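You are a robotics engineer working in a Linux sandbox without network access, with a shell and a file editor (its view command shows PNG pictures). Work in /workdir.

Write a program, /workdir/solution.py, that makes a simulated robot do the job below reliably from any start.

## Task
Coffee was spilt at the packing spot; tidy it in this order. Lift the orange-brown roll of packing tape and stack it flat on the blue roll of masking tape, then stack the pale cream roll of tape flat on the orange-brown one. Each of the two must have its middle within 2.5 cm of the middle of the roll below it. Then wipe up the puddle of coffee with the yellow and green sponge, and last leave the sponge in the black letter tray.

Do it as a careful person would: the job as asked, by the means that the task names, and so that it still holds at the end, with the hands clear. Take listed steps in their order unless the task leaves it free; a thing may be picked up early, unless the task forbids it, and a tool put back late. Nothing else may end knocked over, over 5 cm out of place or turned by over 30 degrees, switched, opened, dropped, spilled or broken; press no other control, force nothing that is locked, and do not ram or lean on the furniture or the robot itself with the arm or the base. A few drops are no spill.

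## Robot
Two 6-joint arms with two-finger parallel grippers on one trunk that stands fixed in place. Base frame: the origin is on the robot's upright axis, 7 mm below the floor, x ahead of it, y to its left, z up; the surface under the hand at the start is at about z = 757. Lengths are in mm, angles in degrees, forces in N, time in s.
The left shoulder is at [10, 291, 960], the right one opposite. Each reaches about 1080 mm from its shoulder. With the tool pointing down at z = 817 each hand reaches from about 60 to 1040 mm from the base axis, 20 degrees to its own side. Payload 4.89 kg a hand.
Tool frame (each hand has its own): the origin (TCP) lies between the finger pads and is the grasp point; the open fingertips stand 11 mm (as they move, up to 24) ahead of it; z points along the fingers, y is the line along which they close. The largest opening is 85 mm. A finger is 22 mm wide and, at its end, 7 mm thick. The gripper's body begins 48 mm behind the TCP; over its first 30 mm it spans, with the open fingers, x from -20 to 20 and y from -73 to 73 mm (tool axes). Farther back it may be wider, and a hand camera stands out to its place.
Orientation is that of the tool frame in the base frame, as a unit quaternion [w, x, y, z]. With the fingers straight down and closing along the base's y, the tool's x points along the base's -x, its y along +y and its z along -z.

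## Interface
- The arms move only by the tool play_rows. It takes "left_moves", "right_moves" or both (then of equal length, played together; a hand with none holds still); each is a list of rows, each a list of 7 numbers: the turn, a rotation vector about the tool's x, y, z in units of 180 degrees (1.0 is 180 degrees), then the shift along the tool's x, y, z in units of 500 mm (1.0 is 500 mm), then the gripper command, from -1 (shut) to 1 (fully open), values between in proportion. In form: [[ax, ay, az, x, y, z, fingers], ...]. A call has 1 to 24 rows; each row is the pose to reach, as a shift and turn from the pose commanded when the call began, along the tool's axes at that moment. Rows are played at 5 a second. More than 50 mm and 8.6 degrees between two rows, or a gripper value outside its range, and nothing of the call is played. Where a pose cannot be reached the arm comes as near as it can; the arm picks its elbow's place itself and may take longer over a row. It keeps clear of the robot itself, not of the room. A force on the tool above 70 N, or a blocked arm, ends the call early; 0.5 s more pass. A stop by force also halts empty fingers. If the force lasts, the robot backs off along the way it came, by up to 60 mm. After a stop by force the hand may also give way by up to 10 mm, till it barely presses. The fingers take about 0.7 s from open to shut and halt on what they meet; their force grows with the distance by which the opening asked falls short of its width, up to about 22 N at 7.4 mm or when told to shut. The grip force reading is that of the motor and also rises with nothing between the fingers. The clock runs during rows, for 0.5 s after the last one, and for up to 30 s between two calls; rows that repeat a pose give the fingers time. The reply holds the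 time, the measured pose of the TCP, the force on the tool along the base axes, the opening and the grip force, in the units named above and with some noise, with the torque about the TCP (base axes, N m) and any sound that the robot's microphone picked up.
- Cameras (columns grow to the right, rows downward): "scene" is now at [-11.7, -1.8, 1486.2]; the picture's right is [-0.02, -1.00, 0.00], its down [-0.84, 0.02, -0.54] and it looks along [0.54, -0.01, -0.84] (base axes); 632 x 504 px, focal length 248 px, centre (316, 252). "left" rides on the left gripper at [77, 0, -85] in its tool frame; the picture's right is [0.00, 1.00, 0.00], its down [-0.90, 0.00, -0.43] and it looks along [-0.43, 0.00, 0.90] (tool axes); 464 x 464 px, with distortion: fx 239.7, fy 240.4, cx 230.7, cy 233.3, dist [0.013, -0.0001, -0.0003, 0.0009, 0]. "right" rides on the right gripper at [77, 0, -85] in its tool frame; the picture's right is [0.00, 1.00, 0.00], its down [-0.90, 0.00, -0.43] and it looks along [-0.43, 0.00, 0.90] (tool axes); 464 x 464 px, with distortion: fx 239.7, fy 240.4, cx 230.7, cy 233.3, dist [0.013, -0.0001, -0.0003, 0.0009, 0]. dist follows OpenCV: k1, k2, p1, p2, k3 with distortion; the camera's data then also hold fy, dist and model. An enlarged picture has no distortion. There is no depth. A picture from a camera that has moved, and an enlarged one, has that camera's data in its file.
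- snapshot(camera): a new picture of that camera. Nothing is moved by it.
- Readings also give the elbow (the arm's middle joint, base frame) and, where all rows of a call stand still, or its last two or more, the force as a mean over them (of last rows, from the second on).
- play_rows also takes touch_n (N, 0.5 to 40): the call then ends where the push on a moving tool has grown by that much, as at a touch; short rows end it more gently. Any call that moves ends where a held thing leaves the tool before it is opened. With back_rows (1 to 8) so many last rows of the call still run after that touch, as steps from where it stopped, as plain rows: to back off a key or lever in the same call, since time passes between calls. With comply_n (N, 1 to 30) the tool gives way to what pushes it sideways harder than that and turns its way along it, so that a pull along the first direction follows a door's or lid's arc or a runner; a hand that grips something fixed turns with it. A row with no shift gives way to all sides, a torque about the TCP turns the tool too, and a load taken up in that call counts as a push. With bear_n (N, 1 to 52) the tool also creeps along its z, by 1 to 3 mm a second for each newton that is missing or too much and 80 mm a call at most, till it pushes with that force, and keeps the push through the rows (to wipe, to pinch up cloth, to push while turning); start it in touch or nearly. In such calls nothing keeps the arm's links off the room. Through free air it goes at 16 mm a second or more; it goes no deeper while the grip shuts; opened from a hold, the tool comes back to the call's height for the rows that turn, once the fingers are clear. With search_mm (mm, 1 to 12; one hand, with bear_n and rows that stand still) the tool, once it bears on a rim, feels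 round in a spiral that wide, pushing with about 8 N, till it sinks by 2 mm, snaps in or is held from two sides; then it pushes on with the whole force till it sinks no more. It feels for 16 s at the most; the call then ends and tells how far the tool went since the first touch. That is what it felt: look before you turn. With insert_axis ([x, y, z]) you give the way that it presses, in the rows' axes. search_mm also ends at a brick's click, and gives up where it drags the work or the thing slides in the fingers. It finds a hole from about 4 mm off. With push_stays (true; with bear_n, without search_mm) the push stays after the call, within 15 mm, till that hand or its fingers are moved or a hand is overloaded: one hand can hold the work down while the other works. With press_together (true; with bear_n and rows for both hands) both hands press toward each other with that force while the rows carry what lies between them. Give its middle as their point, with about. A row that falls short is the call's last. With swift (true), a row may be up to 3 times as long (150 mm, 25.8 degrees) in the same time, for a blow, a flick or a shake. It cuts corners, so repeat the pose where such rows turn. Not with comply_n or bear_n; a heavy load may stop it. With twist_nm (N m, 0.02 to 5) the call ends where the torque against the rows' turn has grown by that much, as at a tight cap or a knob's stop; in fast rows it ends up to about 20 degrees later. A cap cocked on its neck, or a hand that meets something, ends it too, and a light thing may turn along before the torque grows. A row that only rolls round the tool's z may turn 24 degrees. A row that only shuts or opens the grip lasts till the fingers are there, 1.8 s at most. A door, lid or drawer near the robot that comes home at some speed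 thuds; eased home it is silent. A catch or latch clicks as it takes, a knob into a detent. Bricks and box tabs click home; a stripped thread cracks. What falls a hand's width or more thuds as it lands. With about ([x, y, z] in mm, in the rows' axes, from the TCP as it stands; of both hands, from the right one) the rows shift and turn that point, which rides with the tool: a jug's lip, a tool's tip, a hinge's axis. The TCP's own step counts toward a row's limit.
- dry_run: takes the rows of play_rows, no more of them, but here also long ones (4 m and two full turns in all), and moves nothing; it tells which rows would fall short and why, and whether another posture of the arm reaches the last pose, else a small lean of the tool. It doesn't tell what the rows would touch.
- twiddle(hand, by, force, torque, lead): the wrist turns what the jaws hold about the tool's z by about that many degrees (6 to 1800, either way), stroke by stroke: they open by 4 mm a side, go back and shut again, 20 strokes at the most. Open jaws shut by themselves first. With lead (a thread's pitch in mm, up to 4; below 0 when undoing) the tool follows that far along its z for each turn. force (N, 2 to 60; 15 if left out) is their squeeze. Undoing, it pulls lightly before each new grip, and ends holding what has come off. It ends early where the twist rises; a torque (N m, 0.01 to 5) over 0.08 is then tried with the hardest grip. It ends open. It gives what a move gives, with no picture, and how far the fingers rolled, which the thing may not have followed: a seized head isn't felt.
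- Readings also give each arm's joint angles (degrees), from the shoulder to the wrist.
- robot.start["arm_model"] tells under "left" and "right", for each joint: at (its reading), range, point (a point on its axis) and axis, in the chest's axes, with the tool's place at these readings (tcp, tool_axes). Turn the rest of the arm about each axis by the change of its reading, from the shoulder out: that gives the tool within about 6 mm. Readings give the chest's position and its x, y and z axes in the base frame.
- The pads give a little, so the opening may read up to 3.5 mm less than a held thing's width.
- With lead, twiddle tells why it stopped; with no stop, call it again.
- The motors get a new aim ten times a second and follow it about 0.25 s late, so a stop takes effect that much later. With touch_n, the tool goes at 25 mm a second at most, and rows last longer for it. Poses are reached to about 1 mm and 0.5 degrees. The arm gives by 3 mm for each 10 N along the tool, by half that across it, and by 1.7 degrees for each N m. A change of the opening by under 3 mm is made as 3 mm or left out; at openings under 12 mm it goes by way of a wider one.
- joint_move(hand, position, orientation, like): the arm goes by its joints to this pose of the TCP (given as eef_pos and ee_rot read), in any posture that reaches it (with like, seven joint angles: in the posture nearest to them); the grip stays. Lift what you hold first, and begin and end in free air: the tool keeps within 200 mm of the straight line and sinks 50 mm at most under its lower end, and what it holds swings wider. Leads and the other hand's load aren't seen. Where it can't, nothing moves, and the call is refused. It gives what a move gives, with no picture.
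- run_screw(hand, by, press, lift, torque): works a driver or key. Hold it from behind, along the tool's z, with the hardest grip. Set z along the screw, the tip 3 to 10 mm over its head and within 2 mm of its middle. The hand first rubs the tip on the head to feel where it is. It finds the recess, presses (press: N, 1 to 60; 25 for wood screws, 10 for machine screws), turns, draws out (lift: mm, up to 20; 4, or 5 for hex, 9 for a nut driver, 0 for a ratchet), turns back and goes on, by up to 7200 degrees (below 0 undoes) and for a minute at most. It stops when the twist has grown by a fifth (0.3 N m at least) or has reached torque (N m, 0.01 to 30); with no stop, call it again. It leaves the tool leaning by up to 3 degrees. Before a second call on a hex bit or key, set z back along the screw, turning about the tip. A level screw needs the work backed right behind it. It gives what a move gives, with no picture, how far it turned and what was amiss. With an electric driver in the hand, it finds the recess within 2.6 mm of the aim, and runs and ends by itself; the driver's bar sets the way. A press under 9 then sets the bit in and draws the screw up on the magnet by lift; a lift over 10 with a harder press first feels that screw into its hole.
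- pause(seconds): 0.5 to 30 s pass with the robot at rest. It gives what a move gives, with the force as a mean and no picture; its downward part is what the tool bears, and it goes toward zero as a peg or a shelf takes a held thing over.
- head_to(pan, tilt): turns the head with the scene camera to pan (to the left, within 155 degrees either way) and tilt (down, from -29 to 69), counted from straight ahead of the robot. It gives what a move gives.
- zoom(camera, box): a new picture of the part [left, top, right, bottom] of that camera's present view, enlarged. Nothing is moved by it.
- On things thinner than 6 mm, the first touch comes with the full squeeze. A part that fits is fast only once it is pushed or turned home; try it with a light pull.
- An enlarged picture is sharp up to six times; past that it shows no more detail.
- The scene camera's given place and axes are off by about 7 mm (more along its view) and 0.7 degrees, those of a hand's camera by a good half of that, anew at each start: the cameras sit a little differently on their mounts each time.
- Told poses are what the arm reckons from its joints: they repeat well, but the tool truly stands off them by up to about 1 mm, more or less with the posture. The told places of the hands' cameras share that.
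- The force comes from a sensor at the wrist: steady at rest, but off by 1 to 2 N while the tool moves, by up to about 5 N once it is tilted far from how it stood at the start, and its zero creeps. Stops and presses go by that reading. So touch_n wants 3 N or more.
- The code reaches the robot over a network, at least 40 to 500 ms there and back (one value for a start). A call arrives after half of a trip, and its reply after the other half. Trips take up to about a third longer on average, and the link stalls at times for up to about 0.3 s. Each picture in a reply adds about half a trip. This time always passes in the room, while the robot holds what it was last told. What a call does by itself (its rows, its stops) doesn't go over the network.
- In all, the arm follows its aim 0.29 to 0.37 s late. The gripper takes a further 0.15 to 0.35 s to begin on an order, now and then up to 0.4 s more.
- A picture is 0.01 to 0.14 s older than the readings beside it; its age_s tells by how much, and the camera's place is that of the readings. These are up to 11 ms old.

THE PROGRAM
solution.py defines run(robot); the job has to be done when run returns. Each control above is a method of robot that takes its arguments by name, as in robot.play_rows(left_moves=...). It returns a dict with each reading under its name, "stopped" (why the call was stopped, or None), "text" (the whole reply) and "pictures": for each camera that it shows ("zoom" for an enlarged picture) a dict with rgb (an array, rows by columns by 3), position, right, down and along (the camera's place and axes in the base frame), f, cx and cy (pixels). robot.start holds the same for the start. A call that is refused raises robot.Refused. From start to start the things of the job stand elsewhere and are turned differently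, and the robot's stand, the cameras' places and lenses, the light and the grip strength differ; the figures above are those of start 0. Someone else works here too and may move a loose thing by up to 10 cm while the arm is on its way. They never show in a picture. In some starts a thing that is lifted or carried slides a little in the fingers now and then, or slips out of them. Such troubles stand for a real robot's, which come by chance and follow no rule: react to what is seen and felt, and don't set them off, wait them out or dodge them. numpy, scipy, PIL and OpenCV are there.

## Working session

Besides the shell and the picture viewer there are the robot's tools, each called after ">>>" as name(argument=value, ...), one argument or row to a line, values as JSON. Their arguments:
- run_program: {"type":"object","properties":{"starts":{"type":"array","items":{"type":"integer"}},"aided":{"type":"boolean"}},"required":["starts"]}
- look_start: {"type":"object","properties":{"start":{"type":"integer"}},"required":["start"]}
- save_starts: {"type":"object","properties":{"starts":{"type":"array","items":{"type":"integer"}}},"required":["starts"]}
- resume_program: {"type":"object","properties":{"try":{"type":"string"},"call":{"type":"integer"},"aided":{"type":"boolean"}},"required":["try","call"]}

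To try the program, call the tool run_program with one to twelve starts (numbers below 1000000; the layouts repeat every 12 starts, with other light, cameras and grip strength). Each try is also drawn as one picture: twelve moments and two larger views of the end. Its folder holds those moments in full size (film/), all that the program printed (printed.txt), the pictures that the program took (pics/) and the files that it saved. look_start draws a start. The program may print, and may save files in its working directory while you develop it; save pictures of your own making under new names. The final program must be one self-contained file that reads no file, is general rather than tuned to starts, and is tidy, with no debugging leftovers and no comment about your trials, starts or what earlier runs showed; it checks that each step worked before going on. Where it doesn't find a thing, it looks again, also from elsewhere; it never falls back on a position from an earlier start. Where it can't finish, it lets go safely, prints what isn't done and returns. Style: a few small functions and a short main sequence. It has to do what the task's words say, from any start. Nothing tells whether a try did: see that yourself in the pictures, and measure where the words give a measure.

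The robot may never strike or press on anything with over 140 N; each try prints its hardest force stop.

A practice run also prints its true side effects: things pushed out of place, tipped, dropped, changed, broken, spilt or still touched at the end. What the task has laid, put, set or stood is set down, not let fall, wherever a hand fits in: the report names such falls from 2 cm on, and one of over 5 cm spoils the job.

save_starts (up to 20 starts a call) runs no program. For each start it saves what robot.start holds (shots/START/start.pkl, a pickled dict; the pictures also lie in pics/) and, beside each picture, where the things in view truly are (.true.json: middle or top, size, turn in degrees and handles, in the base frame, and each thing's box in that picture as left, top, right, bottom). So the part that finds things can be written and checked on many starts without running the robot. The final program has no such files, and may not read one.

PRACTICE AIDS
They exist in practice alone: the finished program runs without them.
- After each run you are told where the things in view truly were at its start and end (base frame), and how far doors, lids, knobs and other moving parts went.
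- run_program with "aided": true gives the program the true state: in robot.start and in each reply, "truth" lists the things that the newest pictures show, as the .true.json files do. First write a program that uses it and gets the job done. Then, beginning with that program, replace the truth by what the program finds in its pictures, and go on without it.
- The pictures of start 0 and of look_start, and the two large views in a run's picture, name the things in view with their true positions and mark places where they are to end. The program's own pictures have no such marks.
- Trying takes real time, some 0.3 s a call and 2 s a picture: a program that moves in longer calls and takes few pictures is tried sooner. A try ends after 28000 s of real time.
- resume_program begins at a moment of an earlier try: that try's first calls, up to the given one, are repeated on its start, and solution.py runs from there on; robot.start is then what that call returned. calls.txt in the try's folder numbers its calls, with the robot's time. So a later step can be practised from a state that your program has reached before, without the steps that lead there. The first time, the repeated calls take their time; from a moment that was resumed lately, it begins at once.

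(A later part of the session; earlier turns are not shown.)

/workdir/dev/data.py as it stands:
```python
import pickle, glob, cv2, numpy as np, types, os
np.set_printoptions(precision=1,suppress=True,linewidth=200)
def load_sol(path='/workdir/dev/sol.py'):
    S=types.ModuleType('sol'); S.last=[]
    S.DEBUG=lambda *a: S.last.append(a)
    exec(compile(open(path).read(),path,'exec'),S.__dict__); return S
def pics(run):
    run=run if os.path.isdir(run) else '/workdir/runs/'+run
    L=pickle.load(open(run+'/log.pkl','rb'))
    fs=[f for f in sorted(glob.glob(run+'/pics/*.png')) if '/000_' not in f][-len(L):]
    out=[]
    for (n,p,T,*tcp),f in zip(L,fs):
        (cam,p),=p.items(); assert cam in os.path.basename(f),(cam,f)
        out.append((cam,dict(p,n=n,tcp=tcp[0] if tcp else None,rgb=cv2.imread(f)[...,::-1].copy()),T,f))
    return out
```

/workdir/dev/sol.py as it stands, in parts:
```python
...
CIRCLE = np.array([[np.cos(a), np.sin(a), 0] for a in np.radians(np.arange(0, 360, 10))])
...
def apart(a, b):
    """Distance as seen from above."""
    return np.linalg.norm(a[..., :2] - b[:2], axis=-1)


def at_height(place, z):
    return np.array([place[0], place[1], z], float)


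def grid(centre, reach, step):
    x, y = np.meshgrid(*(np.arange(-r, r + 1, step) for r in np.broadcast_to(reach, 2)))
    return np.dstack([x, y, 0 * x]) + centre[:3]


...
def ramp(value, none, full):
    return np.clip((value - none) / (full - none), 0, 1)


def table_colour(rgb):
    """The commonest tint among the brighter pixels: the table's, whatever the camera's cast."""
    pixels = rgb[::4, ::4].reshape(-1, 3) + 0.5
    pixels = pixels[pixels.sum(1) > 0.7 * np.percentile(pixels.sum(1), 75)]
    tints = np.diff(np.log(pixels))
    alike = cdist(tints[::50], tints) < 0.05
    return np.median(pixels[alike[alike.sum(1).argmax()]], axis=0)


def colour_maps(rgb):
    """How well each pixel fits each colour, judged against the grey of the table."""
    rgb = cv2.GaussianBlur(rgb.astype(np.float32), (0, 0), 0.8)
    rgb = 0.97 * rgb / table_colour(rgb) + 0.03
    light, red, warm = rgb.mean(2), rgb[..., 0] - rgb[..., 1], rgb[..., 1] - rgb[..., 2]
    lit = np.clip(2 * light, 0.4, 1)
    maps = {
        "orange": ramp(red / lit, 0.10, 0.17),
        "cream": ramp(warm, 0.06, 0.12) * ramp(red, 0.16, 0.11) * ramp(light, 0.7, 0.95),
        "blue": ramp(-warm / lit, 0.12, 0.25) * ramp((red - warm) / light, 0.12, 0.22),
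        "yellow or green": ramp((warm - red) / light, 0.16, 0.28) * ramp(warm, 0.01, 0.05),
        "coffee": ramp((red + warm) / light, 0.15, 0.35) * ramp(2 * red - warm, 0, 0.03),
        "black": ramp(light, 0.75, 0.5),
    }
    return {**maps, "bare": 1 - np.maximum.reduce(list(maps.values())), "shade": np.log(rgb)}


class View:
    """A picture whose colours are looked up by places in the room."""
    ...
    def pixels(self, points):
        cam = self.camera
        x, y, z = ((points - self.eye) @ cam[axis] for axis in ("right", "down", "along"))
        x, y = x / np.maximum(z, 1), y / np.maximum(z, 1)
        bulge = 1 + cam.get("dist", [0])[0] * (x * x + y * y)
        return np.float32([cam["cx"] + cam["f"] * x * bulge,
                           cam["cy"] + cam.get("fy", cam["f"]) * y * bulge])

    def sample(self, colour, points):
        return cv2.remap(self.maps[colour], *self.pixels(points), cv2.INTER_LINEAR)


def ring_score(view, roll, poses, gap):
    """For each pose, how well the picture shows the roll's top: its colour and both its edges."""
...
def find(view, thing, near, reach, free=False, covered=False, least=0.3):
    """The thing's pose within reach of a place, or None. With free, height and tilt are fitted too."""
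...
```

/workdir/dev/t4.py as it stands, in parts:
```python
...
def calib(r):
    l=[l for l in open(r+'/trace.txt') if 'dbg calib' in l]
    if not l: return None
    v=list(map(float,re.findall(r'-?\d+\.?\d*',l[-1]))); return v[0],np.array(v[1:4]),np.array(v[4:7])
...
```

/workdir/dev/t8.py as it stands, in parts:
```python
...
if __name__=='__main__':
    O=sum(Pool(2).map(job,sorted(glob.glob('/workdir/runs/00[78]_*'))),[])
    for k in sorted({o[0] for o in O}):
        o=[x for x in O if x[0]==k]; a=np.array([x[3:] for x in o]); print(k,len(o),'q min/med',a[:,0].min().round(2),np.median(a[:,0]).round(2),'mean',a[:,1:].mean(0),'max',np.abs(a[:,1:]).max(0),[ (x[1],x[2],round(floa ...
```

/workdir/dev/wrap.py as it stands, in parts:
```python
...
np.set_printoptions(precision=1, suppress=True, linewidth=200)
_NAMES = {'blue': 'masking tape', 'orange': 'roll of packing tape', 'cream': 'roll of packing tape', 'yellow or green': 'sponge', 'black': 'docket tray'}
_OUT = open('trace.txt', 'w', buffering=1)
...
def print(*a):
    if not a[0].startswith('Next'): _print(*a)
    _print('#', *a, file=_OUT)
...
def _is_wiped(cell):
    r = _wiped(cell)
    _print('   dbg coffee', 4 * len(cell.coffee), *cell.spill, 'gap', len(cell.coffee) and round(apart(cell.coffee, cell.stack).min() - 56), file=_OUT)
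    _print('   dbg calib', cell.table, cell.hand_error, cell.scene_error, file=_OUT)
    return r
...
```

```bash
cd /workdir; cat > dev/t10.py <<'EOF'
import sys,json; sys.path.insert(0,'/workdir/dev')
from data import *
S=load_sol()
rows=[]
for d in sorted(glob.glob('shots/*'),key=lambda s:int(s.split('/')[1])):
    s=pickle.load(open(d+'/start.pkl','rb')); n=int(d.split('/')[1]); r=[n]
    for cam in('scene','right'):
        p=s['pictures'][cam]; rgb=cv2.GaussianBlur(p['rgb'].astype(np.float32),(0,0),0.8)
        tc=S.table_colour(rgb); v=S.View(p)
        g=S.grid(np.array([720,-150,752.]),(200,500),10); px=v.pixels(g).reshape(2,-1).astype(int); ok=(px[0]>=0)&(px[0]<rgb.shape[1])&(px[1]>=0)&(px[1]<rgb.shape[0])
        tr=np.median(rgb[px[1][ok],px[0][ok]],0)
        noise=np.median(np.abs(p['rgb'].astype(float)-rgb)[px[1][ok],px[0][ok]])
        r+=[tc,tr,noise]
    rows.append(r)
    f=lambda c:f'{c.mean():4.0f} {np.log(c[0]/c[1]):+.2f} {np.log(c[1]/c[2]):+.2f}'
    print(f'{n:4d} scene est {f(r[1])} true {f(r[2])} n{r[3]:.1f} | right est {f(r[4])} true {f(r[5])} n{r[6]:.1f}')
EOF
python dev/t10.py
```

```text
   0 scene est   99 -0.01 -0.01 true   98 -0.00 -0.01 n1.2 | right est  101 -0.04 +0.02 true  103 -0.04 +0.02 n0.5
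   1 scene est  100 -0.07 -0.01 true   90 -0.07 -0.02 n0.8 | right est  101 +0.00 +0.05 true   99 +0.00 +0.04 n0.6
   2 scene est   88 -0.11 -0.03 true   82 -0.09 -0.04 n1.0 | right est   96 -0.09 -0.02 true   97 -0.08 -0.02 n0.5
   3 scene est  113 -0.02 +0.02 true  100 -0.02 +0.01 n1.1 | right est   99 -0.05 +0.01 true   97 -0.05 +0.01 n1.0
   4 scene est   88 +0.02 +0.06 true   74 +0.06 +0.07 n1.2 | right est  106 +0.01 +0.08 true  101 +0.03 +0.08 n0.6
   5 scene est  102 -0.07 -0.02 true   92 -0.06 -0.03 n0.8 | right est   92 -0.06 +0.00 true   91 -0.06 -0.00 n0.5
   6 scene est  114 -0.01 +0.05 true   99 -0.01 +0.03 n1.9 | right est  105 -0.03 +0.01 true  104 -0.02 +0.01 n0.7
   7 scene est  114 +0.01 +0.07 true   86 +0.01 +0.06 n0.8 | right est   82 -0.01 +0.05 true   81 -0.01 +0.05 n0.8
   8 scene est   99 +0.02 +0.04 true   83 +0.04 +0.03 n1.3 | right est   98 -0.01 +0.05 true   96 -0.00 +0.05 n0.6
   9 scene est  108 -0.02 +0.08 true  101 -0.01 +0.07 n0.9 | right est   94 -0.03 +0.07 true   94 -0.03 +0.07 n0.5
  10 scene est   99 -0.03 +0.03 true   96 -0.03 +0.03 n0.9 | right est   91 +0.02 +0.03 true   92 +0.02 +0.04 n0.8
  11 scene est  109 -0.06 +0.03 true   92 -0.06 +0.01 n0.9 | right est   94 -0.03 +0.02 true   94 -0.03 +0.01 n1.2
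  12 scene est  121 -0.04 +0.01 true   99 -0.03 +0.04 n1.6 | right est  105 +0.01 +0.08 true  105 +0.01 +0.08 n0.8
  13 scene est  131 -0.00 +0.03 true  125 +0.00 +0.04 n1.1 | right est  116 -0.02 +0.06 true  115 -0.01 +0.05 n0.7
  14 scene est  103 -0.01 +0.04 true   98 -0.00 +0.03 n0.9 | right est   82 -0.02 +0.04 true   83 -0.02 +0.04 n1.1
  15 scene est  113 -0.04 +0.00 true  103 -0.04 -0.01 n1.2 | right est  102 -0.06 -0.00 true  100 -0.06 -0.01 n0.5
  16 scene est   98 +0.00 +0.03 true   89 +0.02 +0.04 n1.1 | right est  101 -0.00 +0.05 true  101 +0.00 +0.06 n0.7
  17 scene est  100 -0.04 +0.02 true   89 -0.03 +0.01 n1.6 | right est  100 +0.00 +0.06 true  100 +0.01 +0.03 n0.7
  18 scene est   89 -0.03 +0.03 true   84 -0.02 +0.03 n1.0 | right est   88 -0.03 +0.05 true   88 -0.03 +0.05 n0.6
  19 scene est   99 -0.02 +0.03 true   89 -0.03 +0.03 n1.3 | right est  106 -0.07 +0.00 true  104 -0.07 -0.00 n0.5
  20 scene est  129 -0.00 +0.06 true  112 +0.03 +0.05 n1.6 | right est  107 -0.00 +0.07 true  105 +0.01 +0.07 n0.8
  21 scene est  104 -0.04 +0.00 true   97 -0.04 -0.00 n1.5 | right est   90 -0.04 +0.03 true   88 -0.04 +0.02 n1.0
  22 scene est  100 -0.02 +0.05 true   94 -0.02 +0.06 n1.1 | right est   98 -0.03 +0.05 true   98 -0.03 +0.05 n0.8
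  23 scene est  108 +0.01 -0.00 true   94 +0.01 -0.01 n0.9 | right est  109 +0.00 +0.03 true  105 +0.00 +0.01 n0.5
  24 scene est   95 -0.04 +0.02 true   85 -0.04 +0.01 n0.9 | right est  103 -0.06 +0.01 true  102 -0.06 +0.01 n0.5
  25 scene est   94 -0.01 +0.05 true   93 -0.01 +0.05 n1.0 | right est  112 +0.01 +0.04 true  111 +0.01 +0.04 n0.6
  26 scene est   90 -0.09 -0.04 true   83 -0.09 -0.06 n1.0 | right est  101 -0.11 -0.04 true  104 -0.11 -0.04 n0.5
  27 scene est  117 -0.03 +0.05 true  107 -0.03 +0.04 n1.4 | right est  108 -0.07 +0.02 true  105 -0.06 +0.02 n0.9
  28 scene est   96 -0.05 +0.00 true   81 -0.03 -0.02 n0.9 | right est   96 -0.01 +0.03 true   96 -0.01 +0.02 n0.7
  29 scene est   94 -0.03 +0.00 true   87 -0.02 +0.01 n1.3 | right est   90 -0.07 +0.01 true   89 -0.07 +0.01 n0.5
  30 scene est   96 -0.03 +0.03 true   92 -0.02 +0.02 n0.8 | right est  102 -0.06 -0.00 true  104 -0.06 -0.00 n0.9
  31 scene est   84 -0.02 +0.05 true   79 -0.01 +0.04 n0.8 | right est   88 +0.00 +0.04 true   88 +0.00 +0.03 n1.2
  32 scene est  113 +0.01 +0.07 true   97 +0.03 +0.07 n1.2 | right est  107 +0.01 +0.06 true   93 +0.05 +0.05 n1.2
  33 scene est   98 +0.06 +0.06 true   95 +0.06 +0.05 n0.8 | right est   86 -0.01 +0.03 true   85 -0.01 +0.03 n0.6
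  34 scene est  102 +0.02 +0.09 true   99 +0.02 +0.09 n1.1 | right est  105 +0.00 +0.07 true  106 +0.00 +0.08 n0.9
  35 scene est  107 -0.04 +0.01 true   94 -0.03 -0.02 n1.7 | right est  118 +0.00 +0.00 true  113 +0.00 -0.01 n0.9
  36 scene est  108 +0.03 +0.04 true   94 +0.04 +0.02 n1.6 | right est  113 -0.01 +0.04 true  112 -0.00 +0.03 n0.5
  37 scene est   95 -0.03 +0.03 true   86 -0.02 +0.03 n1.0 | right est   97 +0.01 +0.07 true   95 +0.01 +0.07 n0.5
  38 scene est  111 -0.01 +0.03 true  103 -0.00 +0.02 n0.8 | right est  100 -0.03 +0.02 true  101 -0.03 +0.02 n1.2
  39 scene est  101 +0.05 +0.09 true   93 +0.05 +0.07 n1.0 | right est   90 -0.01 +0.04 true   89 -0.01 +0.04 n0.9
 100 scene est  101 +0.00 -0.00 true   85 +0.02 -0.00 n1.0 | right est  106 +0.00 +0.03 true  106 +0.01 +0.03 n0.7
 101 scene est  103 +0.05 +0.08 true   94 +0.06 +0.07 n1.1 | right est   94 -0.02 +0.06 true   92 -0.01 +0.05 n0.5
 102 scene est   96 -0.01 +0.07 true   87 -0.01 +0.07 n1.1 | right est  108 +0.01 +0.06 true  112 +0.01 +0.06 n0.5
 103 scene est   87 +0.00 +0.04 true   80 +0.00 +0.04 n1.1 | right est   94 +0.02 +0.05 true   94 +0.02 +0.05 n1.1
 104 scene est  143 -0.00 +0.02 true   94 +0.02 +0.05 n1.6 | right est  111 -0.04 +0.04 true  102 -0.02 +0.03 n0.5
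 105 scene est  102 -0.00 +0.07 true   93 +0.00 +0.07 n0.8 | right est   92 -0.04 +0.06 true   89 -0.04 +0.05 n1.2
 106 scene est  106 -0.07 +0.01 true   90 -0.07 +0.03 n0.8 | right est   95 +0.01 +0.08 true   96 +0.01 +0.07 n0.5
 107 scene est  103 -0.04 +0.05 true   87 -0.03 +0.03 n1.1 | right est  112 -0.02 +0.08 true  110 -0.01 +0.06 n0.5
 108 scene est  107 -0.01 +0.06 true  100 -0.01 +0.05 n1.3 | right est  104 +0.02 +0.07 true  105 +0.02 +0.07 n0.9
 109 scene est  104 +0.01 +0.03 true   92 +0.01 +0.03 n0.8 | right est   97 -0.00 +0.02 true   97 -0.00 +0.02 n0.7
 110 scene est   97 -0.02 +0.02 true   95 -0.02 +0.01 n1.5 | right est   92 -0.03 +0.04 true   93 -0.03 +0.04 n1.2
 111 scene est  105 -0.03 +0.06 true   94 -0.03 +0.06 n0.7 | right est   98 +0.01 +0.08 true   98 +0.01 +0.08 n0.5
 112 scene est  104 -0.07 +0.01 true   94 -0.06 +0.02 n0.9 | right est  102 -0.06 +0.02 true   98 -0.05 +0.01 n1.2
 113 scene est  125 +0.00 +0.01 true  108 +0.02 +0.02 n0.9 | right est  102 -0.03 -0.00 true  100 -0.02 -0.01 n0.9
 114 scene est  101 -0.04 -0.01 true   90 -0.03 +0.01 n0.9 | right est   91 -0.04 +0.00 true   91 -0.04 -0.00 n0.5
 115 scene est  105 -0.02 +0.02 true   96 -0.02 +0.01 n1.0 | right est  108 -0.06 +0.01 true  106 -0.06 +0.01 n0.7
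 116 scene est   92 -0.04 +0.02 true   76 -0.02 +0.01 n1.5 | right est   89 -0.01 +0.05 true   86 +0.00 +0.05 n0.7
 117 scene est  101 -0.09 -0.02 true   96 -0.10 -0.03 n1.5 | right est   95 -0.10 -0.02 true   95 -0.10 -0.02 n0.9
 118 scene est   98 -0.06 +0.01 true   95 -0.06 +0.02 n1.1 | right est  103 -0.04 +0.02 true  102 -0.04 +0.02 n0.6
 119 scene est  117 -0.01 +0.01 true  102 -0.00 +0.01 n1.4 | right est  103 -0.06 -0.02 true  100 -0.06 -0.02 n0.5
 120 scene est  100 -0.02 +0.03 true   98 -0.02 +0.04 n1.2 | right est  106 -0.00 +0.06 true  108 -0.01 +0.06 n1.2
 121 scene est   79 -0.04 +0.03 true   78 -0.03 +0.03 n0.7 | right est   97 -0.04 +0.04 true   95 -0.04 +0.04 n0.5
 122 scene est   89 -0.05 +0.02 true   82 -0.04 -0.00 n0.7 | right est   89 -0.02 +0.03 true   92 -0.02 +0.03 n0.8
 123 scene est  107 -0.05 -0.03 true  101 -0.05 -0.03 n0.9 | right est  108 -0.10 -0.04 true  106 -0.09 -0.04 n0.5
 124 scene est   86 -0.16 -0.04 true   78 -0.13 -0.05 n1.0 | right est  108 -0.00 +0.05 true  109 -0.01 +0.05 n0.7
 125 scene est  105 -0.02 +0.02 true   91 +0.00 +0.01 n0.8 | right est   98 +0.01 +0.03 true   91 +0.03 +0.02 n0.5
 126 scene est   77 +0.02 +0.07 true   78 +0.03 +0.08 n1.4 | right est  104 +0.04 +0.09 true  103 +0.05 +0.08 n0.9
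 127 scene est  104 -0.05 +0.01 true   89 -0.06 +0.00 n0.8 | right est   94 -0.02 +0.04 true   94 -0.01 +0.03 n0.5
 128 scene est  101 +0.01 +0.04 true   87 +0.03 +0.03 n1.7 | right est  101 -0.05 +0.01 true  100 -0.04 +0.00 n1.3
 129 scene est   99 -0.06 +0.02 true   90 -0.06 +0.01 n1.4 | right est   98 -0.04 +0.04 true   96 -0.04 +0.03 n0.7
 130 scene est  100 +0.05 +0.05 true  101 +0.05 +0.05 n1.6 | right est  105 -0.00 +0.04 true  103 +0.01 +0.03 n0.7
 131 scene est   99 +0.03 +0.04 true   89 +0.03 +0.02 n1.8 | right est  102 -0.01 +0.06 true   96 -0.01 +0.05 n1.3
 132 scene est  102 -0.01 +0.01 true  106 +0.00 +0.02 n0.9 | right est  103 -0.07 -0.02 true  102 -0.07 -0.02 n0.6
 133 scene est  119 -0.03 +0.01 true  109 -0.03 +0.01 n1.1 | right est  119 -0.02 +0.02 true  119 -0.02 +0.02 n0.7
 134 scene est   99 -0.04 -0.04 true   92 -0.03 -0.05 n1.6 | right est  105 -0.03 -0.02 true  106 -0.03 -0.02 n0.5
 135 scene est  108 -0.03 +0.01 true   97 -0.04 -0.01 n0.7 | right est   98 -0.04 +0.01 true   97 -0.04 +0.01 n0.7
 136 scene est  110 -0.02 +0.01 true   99 -0.00 -0.00 n1.4 | right est  104 -0.02 +0.01 true  106 -0.02 +0.01 n0.7
 137 scene est   97 -0.00 +0.02 true   87 +0.01 +0.03 n0.8 | right est   90 -0.02 +0.05 true   90 -0.02 +0.04 n0.5
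 138 scene est   93 +0.01 +0.05 true   84 +0.01 +0.07 n0.9 | right est   89 -0.04 +0.04 true   89 -0.04 +0.04 n1.2
 139 scene est  103 -0.05 +0.00 true  100 -0.05 -0.01 n1.2 | right est   94 -0.06 +0.01 true   93 -0.06 +0.00 n1.0
```

```bash
cd /workdir; cat > dev/t11.py <<'EOF'
import sys,json; sys.path.insert(0,'/workdir/dev')
from data import *
S=load_sol()
def paint(rgb):
    m=S.colour_maps(rgb); o=np.zeros(rgb.shape)+128
    for k,c in (('black',(0,0,0)),('coffee',(255,0,255)),('orange',(255,128,0)),('cream',(255,255,200)),('blue',(0,0,255)),('yellow or green',(0,255,0))):
        o=o*(1-m[k][...,None])+m[k][...,None]*c
    return o.astype(np.uint8)
if __name__=='__main__':
    rows=[]
    for n in sys.argv[1:]:
        s=pickle.load(open(f'shots/{n}/start.pkl','rb'))
        rgb=s['pictures']['scene']['rgb']; rows.append(np.hstack([rgb,paint(rgb)])[120:400])
    cv2.imwrite('pics/m.png',np.vstack(rows)[...,::-1])
EOF
python dev/t11.py 104 124 7 126
```

```text
(no output)
```

View /workdir/pics/m.png

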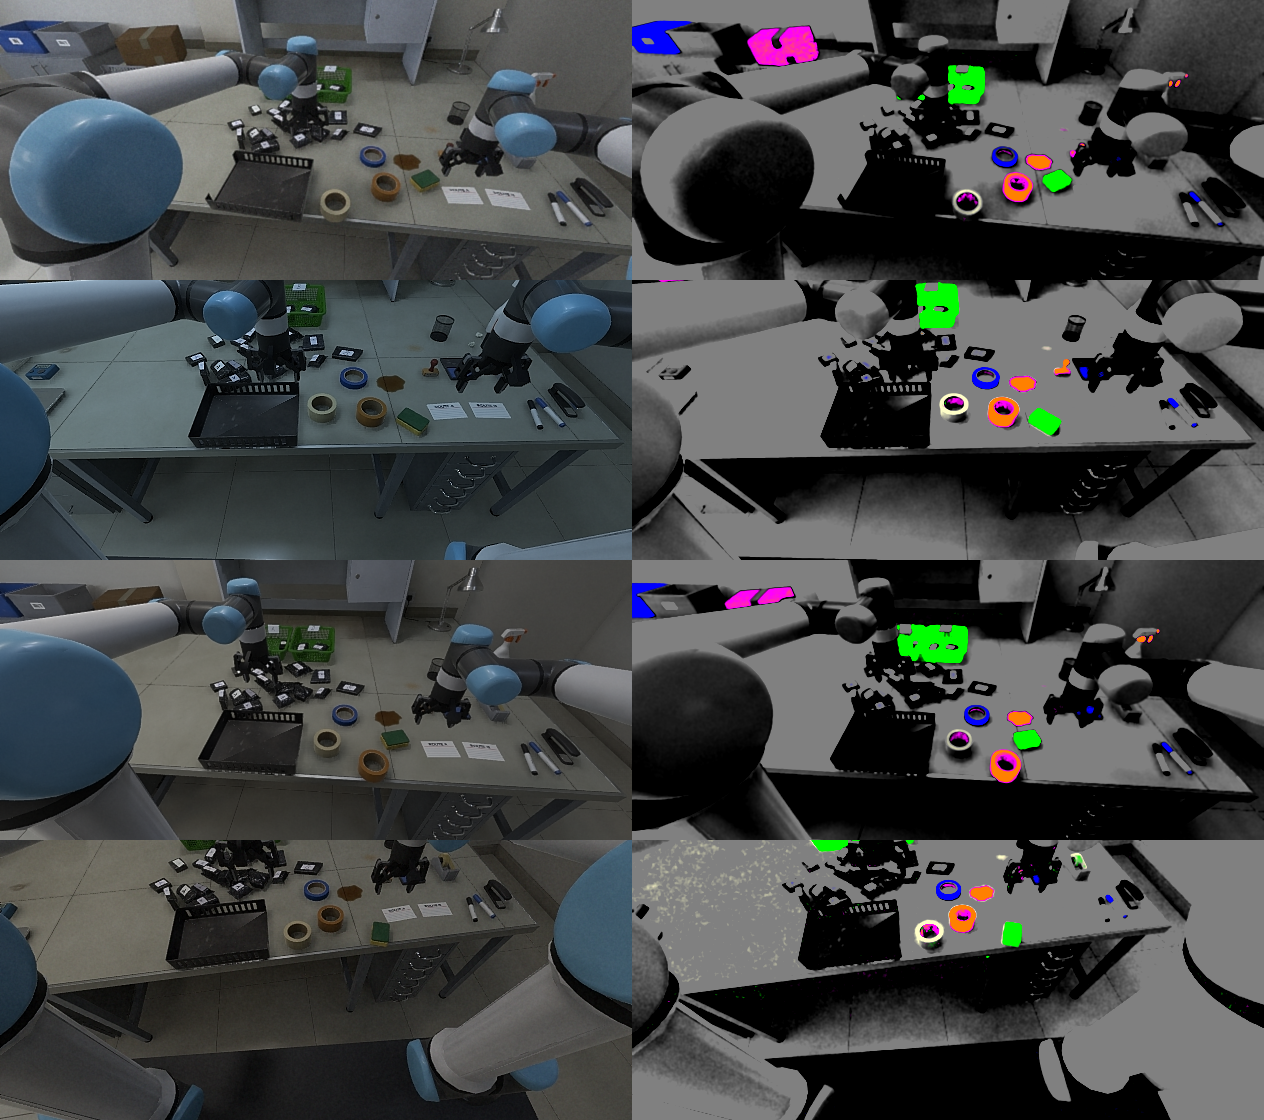

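```bash
cd /workdir; cat > dev/t12.py <<'EOF'
import sys,re,time; sys.path.insert(0,'/workdir/dev')
from data import *; from multiprocessing import Pool; from t4 import calib
S=load_sol()
def F(v,th,near,reach,free=False):
    p=S.find(v,th,near,reach,free,False,-1)
    if p is None: return np.zeros(6),0
    return p,S.ring_score(v,th,p[None],2)[0]
def job(r):
    out=[]; P=pics(r); seen=0
    for i,(cam,p,T,f) in enumerate(P):
        if not T or cam!='zoom': continue
        B=[t for t in T if t['name']=='masking tape']; R=[t for t in T if t['name'].startswith('roll')]
        if not B: continue
        z=B[0]['foot_top_z'][0]
        if p['f']<400 and not seen and len(R)==2:
            seen=1; v=S.View(p)
            for th,c in((S.BLUE,B),(S.ORANGE,R),(S.CREAM,R)):
                q,s=F(v,th,S.at_height(S.WORK_AREA,z+th.height),S.WORK_SIZE)
                e=min((q[:2]-t['centre'][:2] for t in c),key=np.linalg.norm)
                out.append(('over '+th.colour,r[-11:],i,s,*e))
        top=[t for t in R if abs(t['foot_top_z'][1]-z-121)<4]
        if p['f']>700 and top and p['tcp'][0][1]<-500 and seen<3:
            seen+=1; v=S.View(p)
            q,s=F(v,S.CREAM,S.at_height(top[0]['centre'],z+121),60)
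            out.append(('stack cream',r[-11:],i,s,*(q[:2]-top[0]['centre'][:2])))
    return out
if __name__=='__main__':
    O=sum(Pool(2).map(job,sorted(glob.glob('/workdir/runs/00[78]_*')+glob.glob('/workdir/runs/01*'))),[])
    for k in sorted({o[0] for o in O}):
        o=[x for x in O if x[0]==k]; a=np.array([x[3:] for x in o]); print(k,len(o),'q min/med',a[:,0].min().round(2),np.median(a[:,0]).round(2),'mean',a[:,1:].mean(0),'max',np.abs(a[:,1:]).max(0),[ (x[1],x[2],round(float(x[3]),2)) for x in sorted(o,key=lambda x:x[3])[:5]])
EOF
time python dev/t12.py
```

```text
over blue 36 q min/med 0.86 0.93 mean [6.2 1.5] max [35.9 20. ] [('007_start16', 1, 0.86), ('/007_start8', 1, 0.89), ('010_start34', 1, 0.89), ('008_start26', 1, 0.9), ('010_start38', 1, 0.9)]
over cream 36 q min/med 0.86 0.95 mean [4.9 1.1] max [23.3 18.6] [('007_start16', 1, 0.86), ('008_start25', 1, 0.91), ('010_start37', 1, 0.91), ('008_start26', 1, 0.92), ('007_start19', 1, 0.93)]
over orange 36 q min/med 0.49 0.88 mean [5.1 0.8] max [24.9 18.5] [('010_start40', 1, 0.49), ('/007_start8', 1, 0.72), ('008_start29', 1, 0.78), ('008_start26', 1, 0.81), ('007_start17', 1, 0.82)]
stack cream 57 q min/med 0.86 1.09 mean [4.8 1.1] max [32.7 17.8] [('007_start16', 33, 0.86), ('008_start22', 21, 0.99), ('008_start22', 22, 1.0), ('007_start17', 28, 1.03), ('010_start34', 26, 1.03)]
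real	0m19.180s
user	0m31.673s
sys	0m1.179s
```

```bash
cd /workdir; cat > dev/t13.py <<'EOF'
import sys; sys.path.insert(0,'/workdir/dev')
from t11 import *
rows=[]
for a in sys.argv[1:]:
    r,i=a.split(':'); rgb=pics(r)[int(i)][1]['rgb']; rgb=np.hstack([rgb,paint(rgb)])
    rows.append(cv2.resize(rgb,(1264,int(rgb.shape[0]*1264/rgb.shape[1]))))
cv2.imwrite('pics/m.png',np.vstack(rows)[...,::-1])
EOF
grep -n "zoom" runs/010_start40/trace.txt | cut -c1-160 | head -30; python dev/t13.py 010_start40:1 007_start8:1
```

```text
6:5 zoom scene pic 1 [('roll', 651, -182, 766, 0), ('mask', 849, -136, 754, 0), ('roll', 668, -6, 766, 0), ('spon', 617, -324, 758, None)]
9:7 zoom scene pic 2 [('roll', 651, -182, 766, 0), ('mask', 849, -136, 754, 0), ('roll', 668, -6, 766, 0), ('spon', 617, -324, 758, None)]
29:22 zoom scene pic 7 [('roll', 651, -182, 766, 0), ('mask', 849, -136, 754, 0), ('roll', 668, -6, 766, 0), ('spon', 617, -324, 758, None)]
32:24 zoom scene pic 8 [('roll', 651, -182, 766, 0), ('mask', 849, -136, 754, 0), ('roll', 668, -6, 766, 0), ('spon', 617, -324, 758, None)]
36:25 zoom scene pic 9 [('roll', 651, -182, 766, 0), ('mask', 849, -136, 754, 0), ('roll', 668, -6, 766, 0), ('spon', 617, -324, 758, None)]
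39:27 zoom scene pic 10 [('roll', 651, -182, 766, 0), ('mask', 849, -136, 754, 0), ('roll', 668, -6, 766, 0), ('spon', 617, -324, 758, None)]
57:40 zoom scene pic 15 [('roll', 891, -186, 846, 0), ('mask', 849, -136, 754, 0), ('roll', 668, -6, 766, 0), ('spon', 617, -324, 758, None)]
63:44 zoom scene pic 17 [('roll', 848, -135, 791, 0), ('mask', 849, -136, 754, 0), ('roll', 668, -6, 766, 0), ('spon', 617, -324, 758, None)]
69:49 zoom scene pic 18 [('roll', 848, -135, 791, 0), ('mask', 849, -136, 754, 0), ('roll', 668, -6, 766, 0), ('spon', 617, -324, 758, None)]
72:50 zoom scene pic 19 [('roll', 848, -135, 791, 0), ('mask', 849, -136, 754, 0), ('roll', 668, -6, 766, 0), ('spon', 617, -324, 758, None)]
76:51 zoom scene pic 20 [('roll', 848, -135, 791, 0), ('mask', 849, -136, 754, 0), ('roll', 668, -6, 766, 0), ('spon', 617, -324, 758, None)]
82:55 zoom scene pic 22 [('roll', 848, -135, 791, 0), ('mask', 849, -136, 754, 0), ('roll', 668, -6, 766, 0), ('spon', 617, -324, 758, None)]
103:70 zoom scene pic 28 [('roll', 848, -135, 791, 0), ('mask', 849, -136, 754, 0), ('roll', 894, -198, 870, 0), ('spon', 617, -324, 758, None)]
109:74 zoom scene pic 30 [('roll', 848, -135, 791, 0), ('mask', 849, -136, 754, 0), ('roll', 847, -135, 839, 0), ('spon', 617, -324, 758, None)]
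115:79 zoom scene pic 31 [('roll', 848, -135, 791, 0), ('mask', 849, -136, 754, 0), ('roll', 847, -135, 839, 0), ('spon', 617, -324, 758, None)]
118:80 zoom scene pic 32 [('roll', 848, -135, 791, 0), ('mask', 849, -136, 754, 0), ('roll', 847, -135, 839, 0), ('spon', 617, -324, 758, None)]
132:89 zoom scene pic 35 [('roll', 848, -135, 791, 0), ('mask', 849, -136, 754, 0), ('roll', 892, -199, 871, 0), ('spon', 617, -324, 758, None)]
138:93 zoom scene pic 37 [('roll', 848, -135, 791, 0), ('mask', 849, -136, 754, 0), ('roll', 848, -135, 839, 0), ('spon', 617, -324, 758, None)]
144:98 zoom scene pic 38 [('roll', 848, -135, 791, 0), ('mask', 849, -136, 754, 0), ('roll', 848, -135, 839, 0), ('spon', 617, -324, 758, None)]
147:99 zoom scene pic 39 [('roll', 848, -135, 791, 0), ('mask', 849, -136, 754, 0), ('roll', 848, -135, 839, 0), ('spon', 617, -324, 758, None)]
150:100 zoom scene pic 40 [('roll', 848, -135, 791, 0), ('mask', 849, -136, 754, 0), ('roll', 848, -135, 839, 0), ('spon', 617, -324, 758, None)]
154:101 zoom scene pic 41 [('roll', 848, -135, 791, 0), ('mask', 849, -136, 754, 0), ('roll', 848, -135, 839, 0), ('spon', 617, -324, 758, None)]
176:119 zoom scene pic 44 [('roll', 848, -135, 791, 0), ('mask', 849, -136, 754, 0), ('roll', 848, -135, 839, 0), ('spon', 683, -334, 758, None)]
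179:120 zoom scene pic 45 [('roll', 848, -135, 791, 0), ('mask', 849, -136, 754, 0), ('roll', 848, -135, 839, 0), ('spon', 683, -334, 758, None)]
193:129 zoom scene pic 48 [('roll', 848, -135, 791, 0), ('mask', 849, -136, 754, 0), ('roll', 892, -199, 869, 0), ('spon', 683, -334, 758, None)]
199:133 zoom scene pic 50 [('roll', 848, -135, 791, 0), ('mask', 849, -136, 754, 0), ('roll', 847, -134, 839, 0), ('spon', 683, -334, 758, None)]
205:138 zoom scene pic 51 [('roll', 848, -135, 791, 0), ('mask', 849, -136, 754, 0), ('roll', 847, -134, 839, 0), ('spon', 683, -334, 758, None)]
208:139 zoom scene pic 52 [('roll', 848, -135, 791, 0), ('mask', 849, -136, 754, 0), ('roll', 847, -134, 839, 0), ('spon', 683, -334, 758, None)]
222:148 zoom scene pic 55 [('roll', 848, -135, 791, 0), ('mask', 849, -136, 754, 0), ('roll', 893, -199, 871, 0), ('spon', 683, -334, 758, None)]
228:152 zoom scene pic 57 [('roll', 848, -135, 791, 0), ('mask', 849, -136, 754, 0), ('roll', 848, -134, 839, 0), ('spon', 683, -334, 758, None)]
```

View /workdir/pics/m.png

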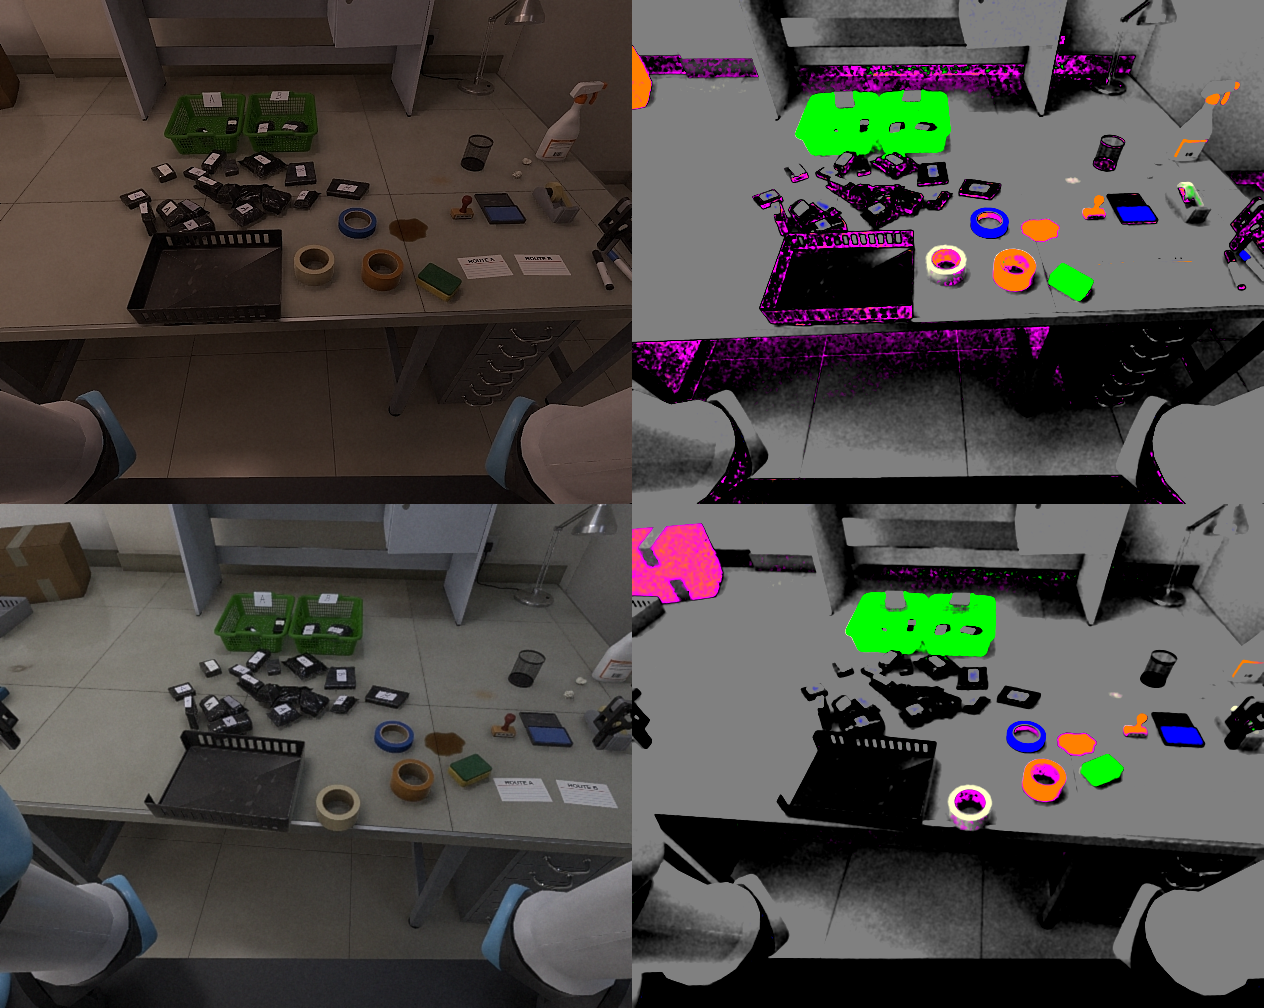

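```bash
cd /workdir; cat > dev/t14.py <<'EOF'
import sys; sys.path.insert(0,'/workdir/dev')
from data import *; from t4 import calib
S=load_sol()
for r in ('010_start40','008_start28','007_start16','007_start8','008_start26','008_start33','010_start39'):
    P=pics(r); c=calib('/workdir/runs/'+r); cam,p,T,f=P[1]; v=S.View(p,c[2]); N=np.exp(v.maps['shade'])
    tc=S.table_colour(cv2.GaussianBlur(p['rgb'].astype(np.float32),(0,0),0.8))
    cell=types.SimpleNamespace(table=c[0],stack=np.array([t for t in T if t['name']=='masking tape'][0]['centre'],float))
    def col(pts):
        px=v.pixels(pts).reshape(2,-1).round().astype(int); a=np.median(N[px[1],px[0]],0); return f'L{a.mean():.2f} r{a[0]-a[1]:+.2f} w{a[1]-a[2]:+.2f}'
    l=[l for l in open(f'runs/{r}/trace.txt') if 'dbg coffee' in l][0]
    o=S.find(v,S.ORANGE,S.at_height(S.WORK_AREA,c[0]+48),S.WORK_SIZE); cr=S.find(v,S.CREAM,S.at_height(S.WORK_AREA,c[0]+48),S.WORK_SIZE)
    g=S.grid(S.at_height(cell.stack,c[0]),200,2); g=g[(v.sample('orange',g)>.9)&(S.apart(g,o)>110)&(S.apart(g,cell.stack)<190)]
    print(r,tc,'coffee',col(g),'| orange',col(o[:3]+45*S.CIRCLE),'| core',col(o[:3]+25*S.CIRCLE[:3]),'| cream',col(cr[:3]+45*S.CIRCLE),'| core',col(cr[:3]+25*S.CIRCLE[:3]))
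EOF
python dev/t14.py
```

```text
010_start40 [79.  63.5 54. ] coffee L0.34 r+0.20 w+0.18 | orange L0.66 r+0.32 w+0.33 | core L0.34 r+0.12 w+0.10 | cream L1.29 r+0.06 w+0.15 | core L0.33 r+0.09 w+0.09
008_start28 [91.1 95.9 95.2] coffee L0.37 r+0.16 w+0.16 | orange L0.67 r+0.29 w+0.28 | core L0.38 r+0.07 w+0.08 | cream L1.29 r+0.08 w+0.16 | core L0.39 r+0.06 w+0.08
007_start16 [107.3 107.4 102.2] coffee L0.37 r+0.17 w+0.16 | orange L0.70 r+0.27 w+0.26 | core L0.37 r+0.07 w+0.06 | cream L1.27 r+0.07 w+0.15 | core L0.36 r+0.05 w+0.06
007_start8 [100.4  99.   94.6] coffee L0.36 r+0.16 w+0.16 | orange L0.67 r+0.28 w+0.28 | core L0.36 r+0.07 w+0.09 | cream L1.24 r+0.08 w+0.15 | core L0.40 r+0.05 w+0.07
008_start26 [85.9 94.3 97.9] coffee L0.35 r+0.16 w+0.16 | orange L0.65 r+0.29 w+0.29 | core L0.40 r+0.07 w+0.09 | cream L1.26 r+0.08 w+0.16 | core L0.41 r+0.08 w+0.08
008_start33 [105.1  98.5  92.9] coffee Lnan r+nan w+nan | orange L0.72 r+0.30 w+0.30 | core L0.38 r+0.07 w+0.09 | cream L1.31 r+0.07 w+0.15 | core L0.35 r+0.06 w+0.08
010_start39 [104.3  99.6  91.5] coffee Lnan r+nan w+nan | orange L0.72 r+0.30 w+0.29 | core L0.41 r+0.07 w+0.09 | cream L1.30 r+0.07 w+0.16 | core L0.36 r+0.07 w+0.09
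numpy/_core/fromnumeric.py:3860: RuntimeWarning: Mean of empty slice.
  return _methods._mean(a, axis=axis, dtype=dtype,
numpy/_core/_methods.py:136: RuntimeWarning: invalid value encountered in divide
  ret = um.true_divide(
```

```bash
cd /workdir; cp dev/sol.py dev/sol_v2.py; python - <<'EOF'
s=open('dev/sol.py').read()
s=s.replace("pixels = rgb[::4, ::4].reshape(-1, 3) + 0.5","pixels = rgb[::4, ::4].reshape(-1, 3)")
s=s.replace("""    rgb = cv2.GaussianBlur(rgb.astype(np.float32), (0, 0), 0.8)
    rgb = 0.97 * rgb / table_colour(rgb) + 0.03
""","""    rgb = cv2.GaussianBlur(rgb.astype(np.float32), (0, 0), 0.8) + 14  # sRGB's offset: light is now a factor
    rgb = np.maximum(1.1 * rgb / table_colour(rgb) - 0.1, 0.03)
""")
s=s.replace("ramp((red + warm) / light, 0.15, 0.35)","ramp(red + warm, 0.12, 0.24)")
open('dev/sol.py','w').write(s)
EOF
python dev/t14.py 2>/dev/null; python dev/t12.py; grep -n "dbg coffee" -B3 runs/010_start40/trace.txt | cut -c1-130| head -40; python dev/t13.py 010_start40:1 010_start40:41
```

```text
010_start40 [78.5 63.1 53.6] coffee L0.39 r+0.17 w+0.15 | orange L0.70 r+0.30 w+0.30 | core L0.39 r+0.09 w+0.07 | cream L1.30 r+0.07 w+0.15 | core L0.38 r+0.07 w+0.06
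008_start28 [91.  95.8 95.1] coffee L0.38 r+0.17 w+0.16 | orange L0.69 r+0.29 w+0.28 | core L0.39 r+0.08 w+0.08 | cream L1.30 r+0.08 w+0.16 | core L0.41 r+0.07 w+0.08
007_start16 [106.9 107.  101.8] coffee L0.38 r+0.17 w+0.16 | orange L0.71 r+0.28 w+0.26 | core L0.38 r+0.07 w+0.06 | cream L1.29 r+0.08 w+0.16 | core L0.37 r+0.05 w+0.05
007_start8 [100.   98.5  94.1] coffee L0.37 r+0.16 w+0.15 | orange L0.68 r+0.28 w+0.28 | core L0.37 r+0.07 w+0.09 | cream L1.25 r+0.08 w+0.16 | core L0.41 r+0.05 w+0.07
008_start26 [85.3 93.7 97.4] coffee L0.37 r+0.17 w+0.17 | orange L0.66 r+0.29 w+0.29 | core L0.41 r+0.08 w+0.09 | cream L1.27 r+0.08 w+0.16 | core L0.43 r+0.08 w+0.08
008_start33 [104.6  97.9  92.3] coffee Lnan r+nan w+nan | orange L0.74 r+0.30 w+0.29 | core L0.41 r+0.06 w+0.09 | cream L1.34 r+0.08 w+0.15 | core L0.37 r+0.05 w+0.07
010_start39 [103.9  99.1  91. ] coffee Lnan r+nan w+nan | orange L0.73 r+0.30 w+0.28 | core L0.42 r+0.06 w+0.08 | cream L1.31 r+0.08 w+0.16 | core L0.37 r+0.06 w+0.08
over blue 36 q min/med 0.86 0.92 mean [6.2 1.5] max [35.9 20. ] [('007_start16', 1, 0.86), ('/007_start8', 1, 0.88), ('008_start26', 1, 0.89), ('010_start34', 1, 0.89), ('008_start25', 1, 0.9)]
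over cream 36 q min/med 0.86 0.95 mean [4.9 1.1] max [23.4 18.6] [('007_start16', 1, 0.86), ('008_start25', 1, 0.9), ('010_start37', 1, 0.91), ('008_start26', 1, 0.92), ('007_start19', 1, 0.92)]
over orange 36 q min/med 0.74 0.89 mean [5.1 0.8] max [24.8 18.5] [('/007_start8', 1, 0.74), ('008_start26', 1, 0.77), ('008_start29', 1, 0.77), ('007_start17', 1, 0.79), ('007_start11', 1, 0.82)]
stack cream 57 q min/med 0.86 1.09 mean [4.8 1.1] max [32.7 17.8] [('007_start16', 33, 0.86), ('008_start22', 21, 0.99), ('008_start22', 22, 0.99), ('010_start34', 26, 1.03), ('007_start17', 28, 1.03)]
148-   find orange outl [ 848.1 -135.5  814.8    0.     0.    -4.6] q=0.55/0.1 f=1158 r=30 err [ 0.1 -0.5 -0.2]
149-   find cream ring [ 848.2 -136.8  862.8    0.     0.     0.8] q=0.30/0.3 f=1158 r=30 err [ 0.2 -1.8 -0.2]
150-100 zoom scene pic 40 [('roll', 848, -135, 791, 0), ('mask', 849, -136, 754, 0), ('roll', 848, -135, 839, 0), ('spon', 617, -3
151:   dbg coffee 11296 [ 834.  -289.8  741.8] gap 39
--
238-   find orange outl [ 848.1 -134.3  814.8    0.     0.     6. ] q=0.54/0.1 f=1153 r=30 err [ 0.1  0.7 -0.2]
239-   find cream ring [ 848.7 -134.7  862.8    0.     0.     4.6] q=0.32/0.3 f=1153 r=30 err [ 0.7 -0.7 -0.2]
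240-159 zoom scene pic 60 [('roll', 848, -135, 791, 0), ('mask', 849, -136, 754, 0), ('roll', 848, -134, 839, 0), ('spon', 683, -3
241:   dbg coffee 9644 [ 833.4 -289.7  741.8] gap 40
--
270-   find orange outl [ 847.8 -133.8  814.8    0.     0.    -2.1] q=0.54/0.1 f=1153 r=30 err [-0.2  1.2 -0.2]
271-   find cream ring [ 848.5 -134.8  862.8    0.     0.     0.6] q=0.67/0.3 f=1153 r=30 err [ 0.5 -0.8 -0.2]
272-181 zoom scene pic 66 [('roll', 848, -135, 791, 0), ('mask', 849, -136, 754, 0), ('roll', 848, -134, 839, 0), ('spon', 910, -3
273:   dbg coffee 47128 [ 831.7 -295.4  741.8] gap 7
--
298-   find orange outl [ 848.4 -134.4  814.8    0.     0.     7.5] q=0.55/0.1 f=1158 r=30 err [ 0.4  0.6 -0.2]
299-   find cream ring [ 848.6 -134.8  862.8    0.     0.     1. ] q=0.34/0.3 f=1158 r=30 err [ 0.6 -0.8 -0.2]
300-202 zoom scene pic 69 [('roll', 848, -135, 791, 0), ('mask', 849, -136, 754, 0), ('roll', 848, -134, 839, 0), ('spon', 937, -4
301:   dbg coffee 65036 [ 829.4 -301.8  741.8] gap 7
--
319-   find orange outl [ 847.5 -134.1  814.8    0.     0.    -4. ] q=0.55/0.1 f=1153 r=30 err [-0.5  0.9 -0.2]
320-   find cream ring [ 848.7 -134.6  862.8    0.     0.    -4.1] q=0.32/0.3 f=1153 r=30 err [ 0.7 -0.6 -0.2]
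321-215 zoom scene pic 72 [('roll', 848, -135, 791, 0), ('mask', 849, -136, 754, 0), ('roll', 848, -134, 839, 0), ('spon', 616, -3
322:   dbg coffee 268 [ 829.4 -301.8  741.8] gap 7
--
353-   find orange outl [ 848.  -134.   814.8    0.     0.     4.4] q=0.51/0.1 f=1153 r=30 err [ 0.   1.  -0.2]
354-   find cream ring [ 848.6 -134.7  862.8    0.     0.    -0.5] q=0.31/0.3 f=1153 r=30 err [ 0.6 -0.7 -0.2]
355-238 zoom scene pic 78 [('roll', 848, -135, 791, 0), ('mask', 849, -136, 754, 0), ('roll', 848, -134, 839, 0), ('spon', 616, -3
356:   dbg coffee 284 [ 829.4 -301.7  741.8] gap 8
--
387-   find orange outl [ 847.4 -134.1  814.8    0.     0.    -3.2] q=0.55/0.1 f=1153 r=30 err [-0.6  0.9 -0.2]
388-   find cream ring [ 848.4 -135.   862.8    0.     0.     3.9] q=0.32/0.3 f=1153 r=30 err [ 0.4 -1.  -0.2]
389-261 zoom scene pic 84 [('roll', 848, -135, 791, 0), ('mask', 849, -136, 754, 0), ('roll', 848, -134, 839, 0), ('spon', 617, -3
390:   dbg coffee 280 [ 829.3 -301.6  741.8] gap 7
```

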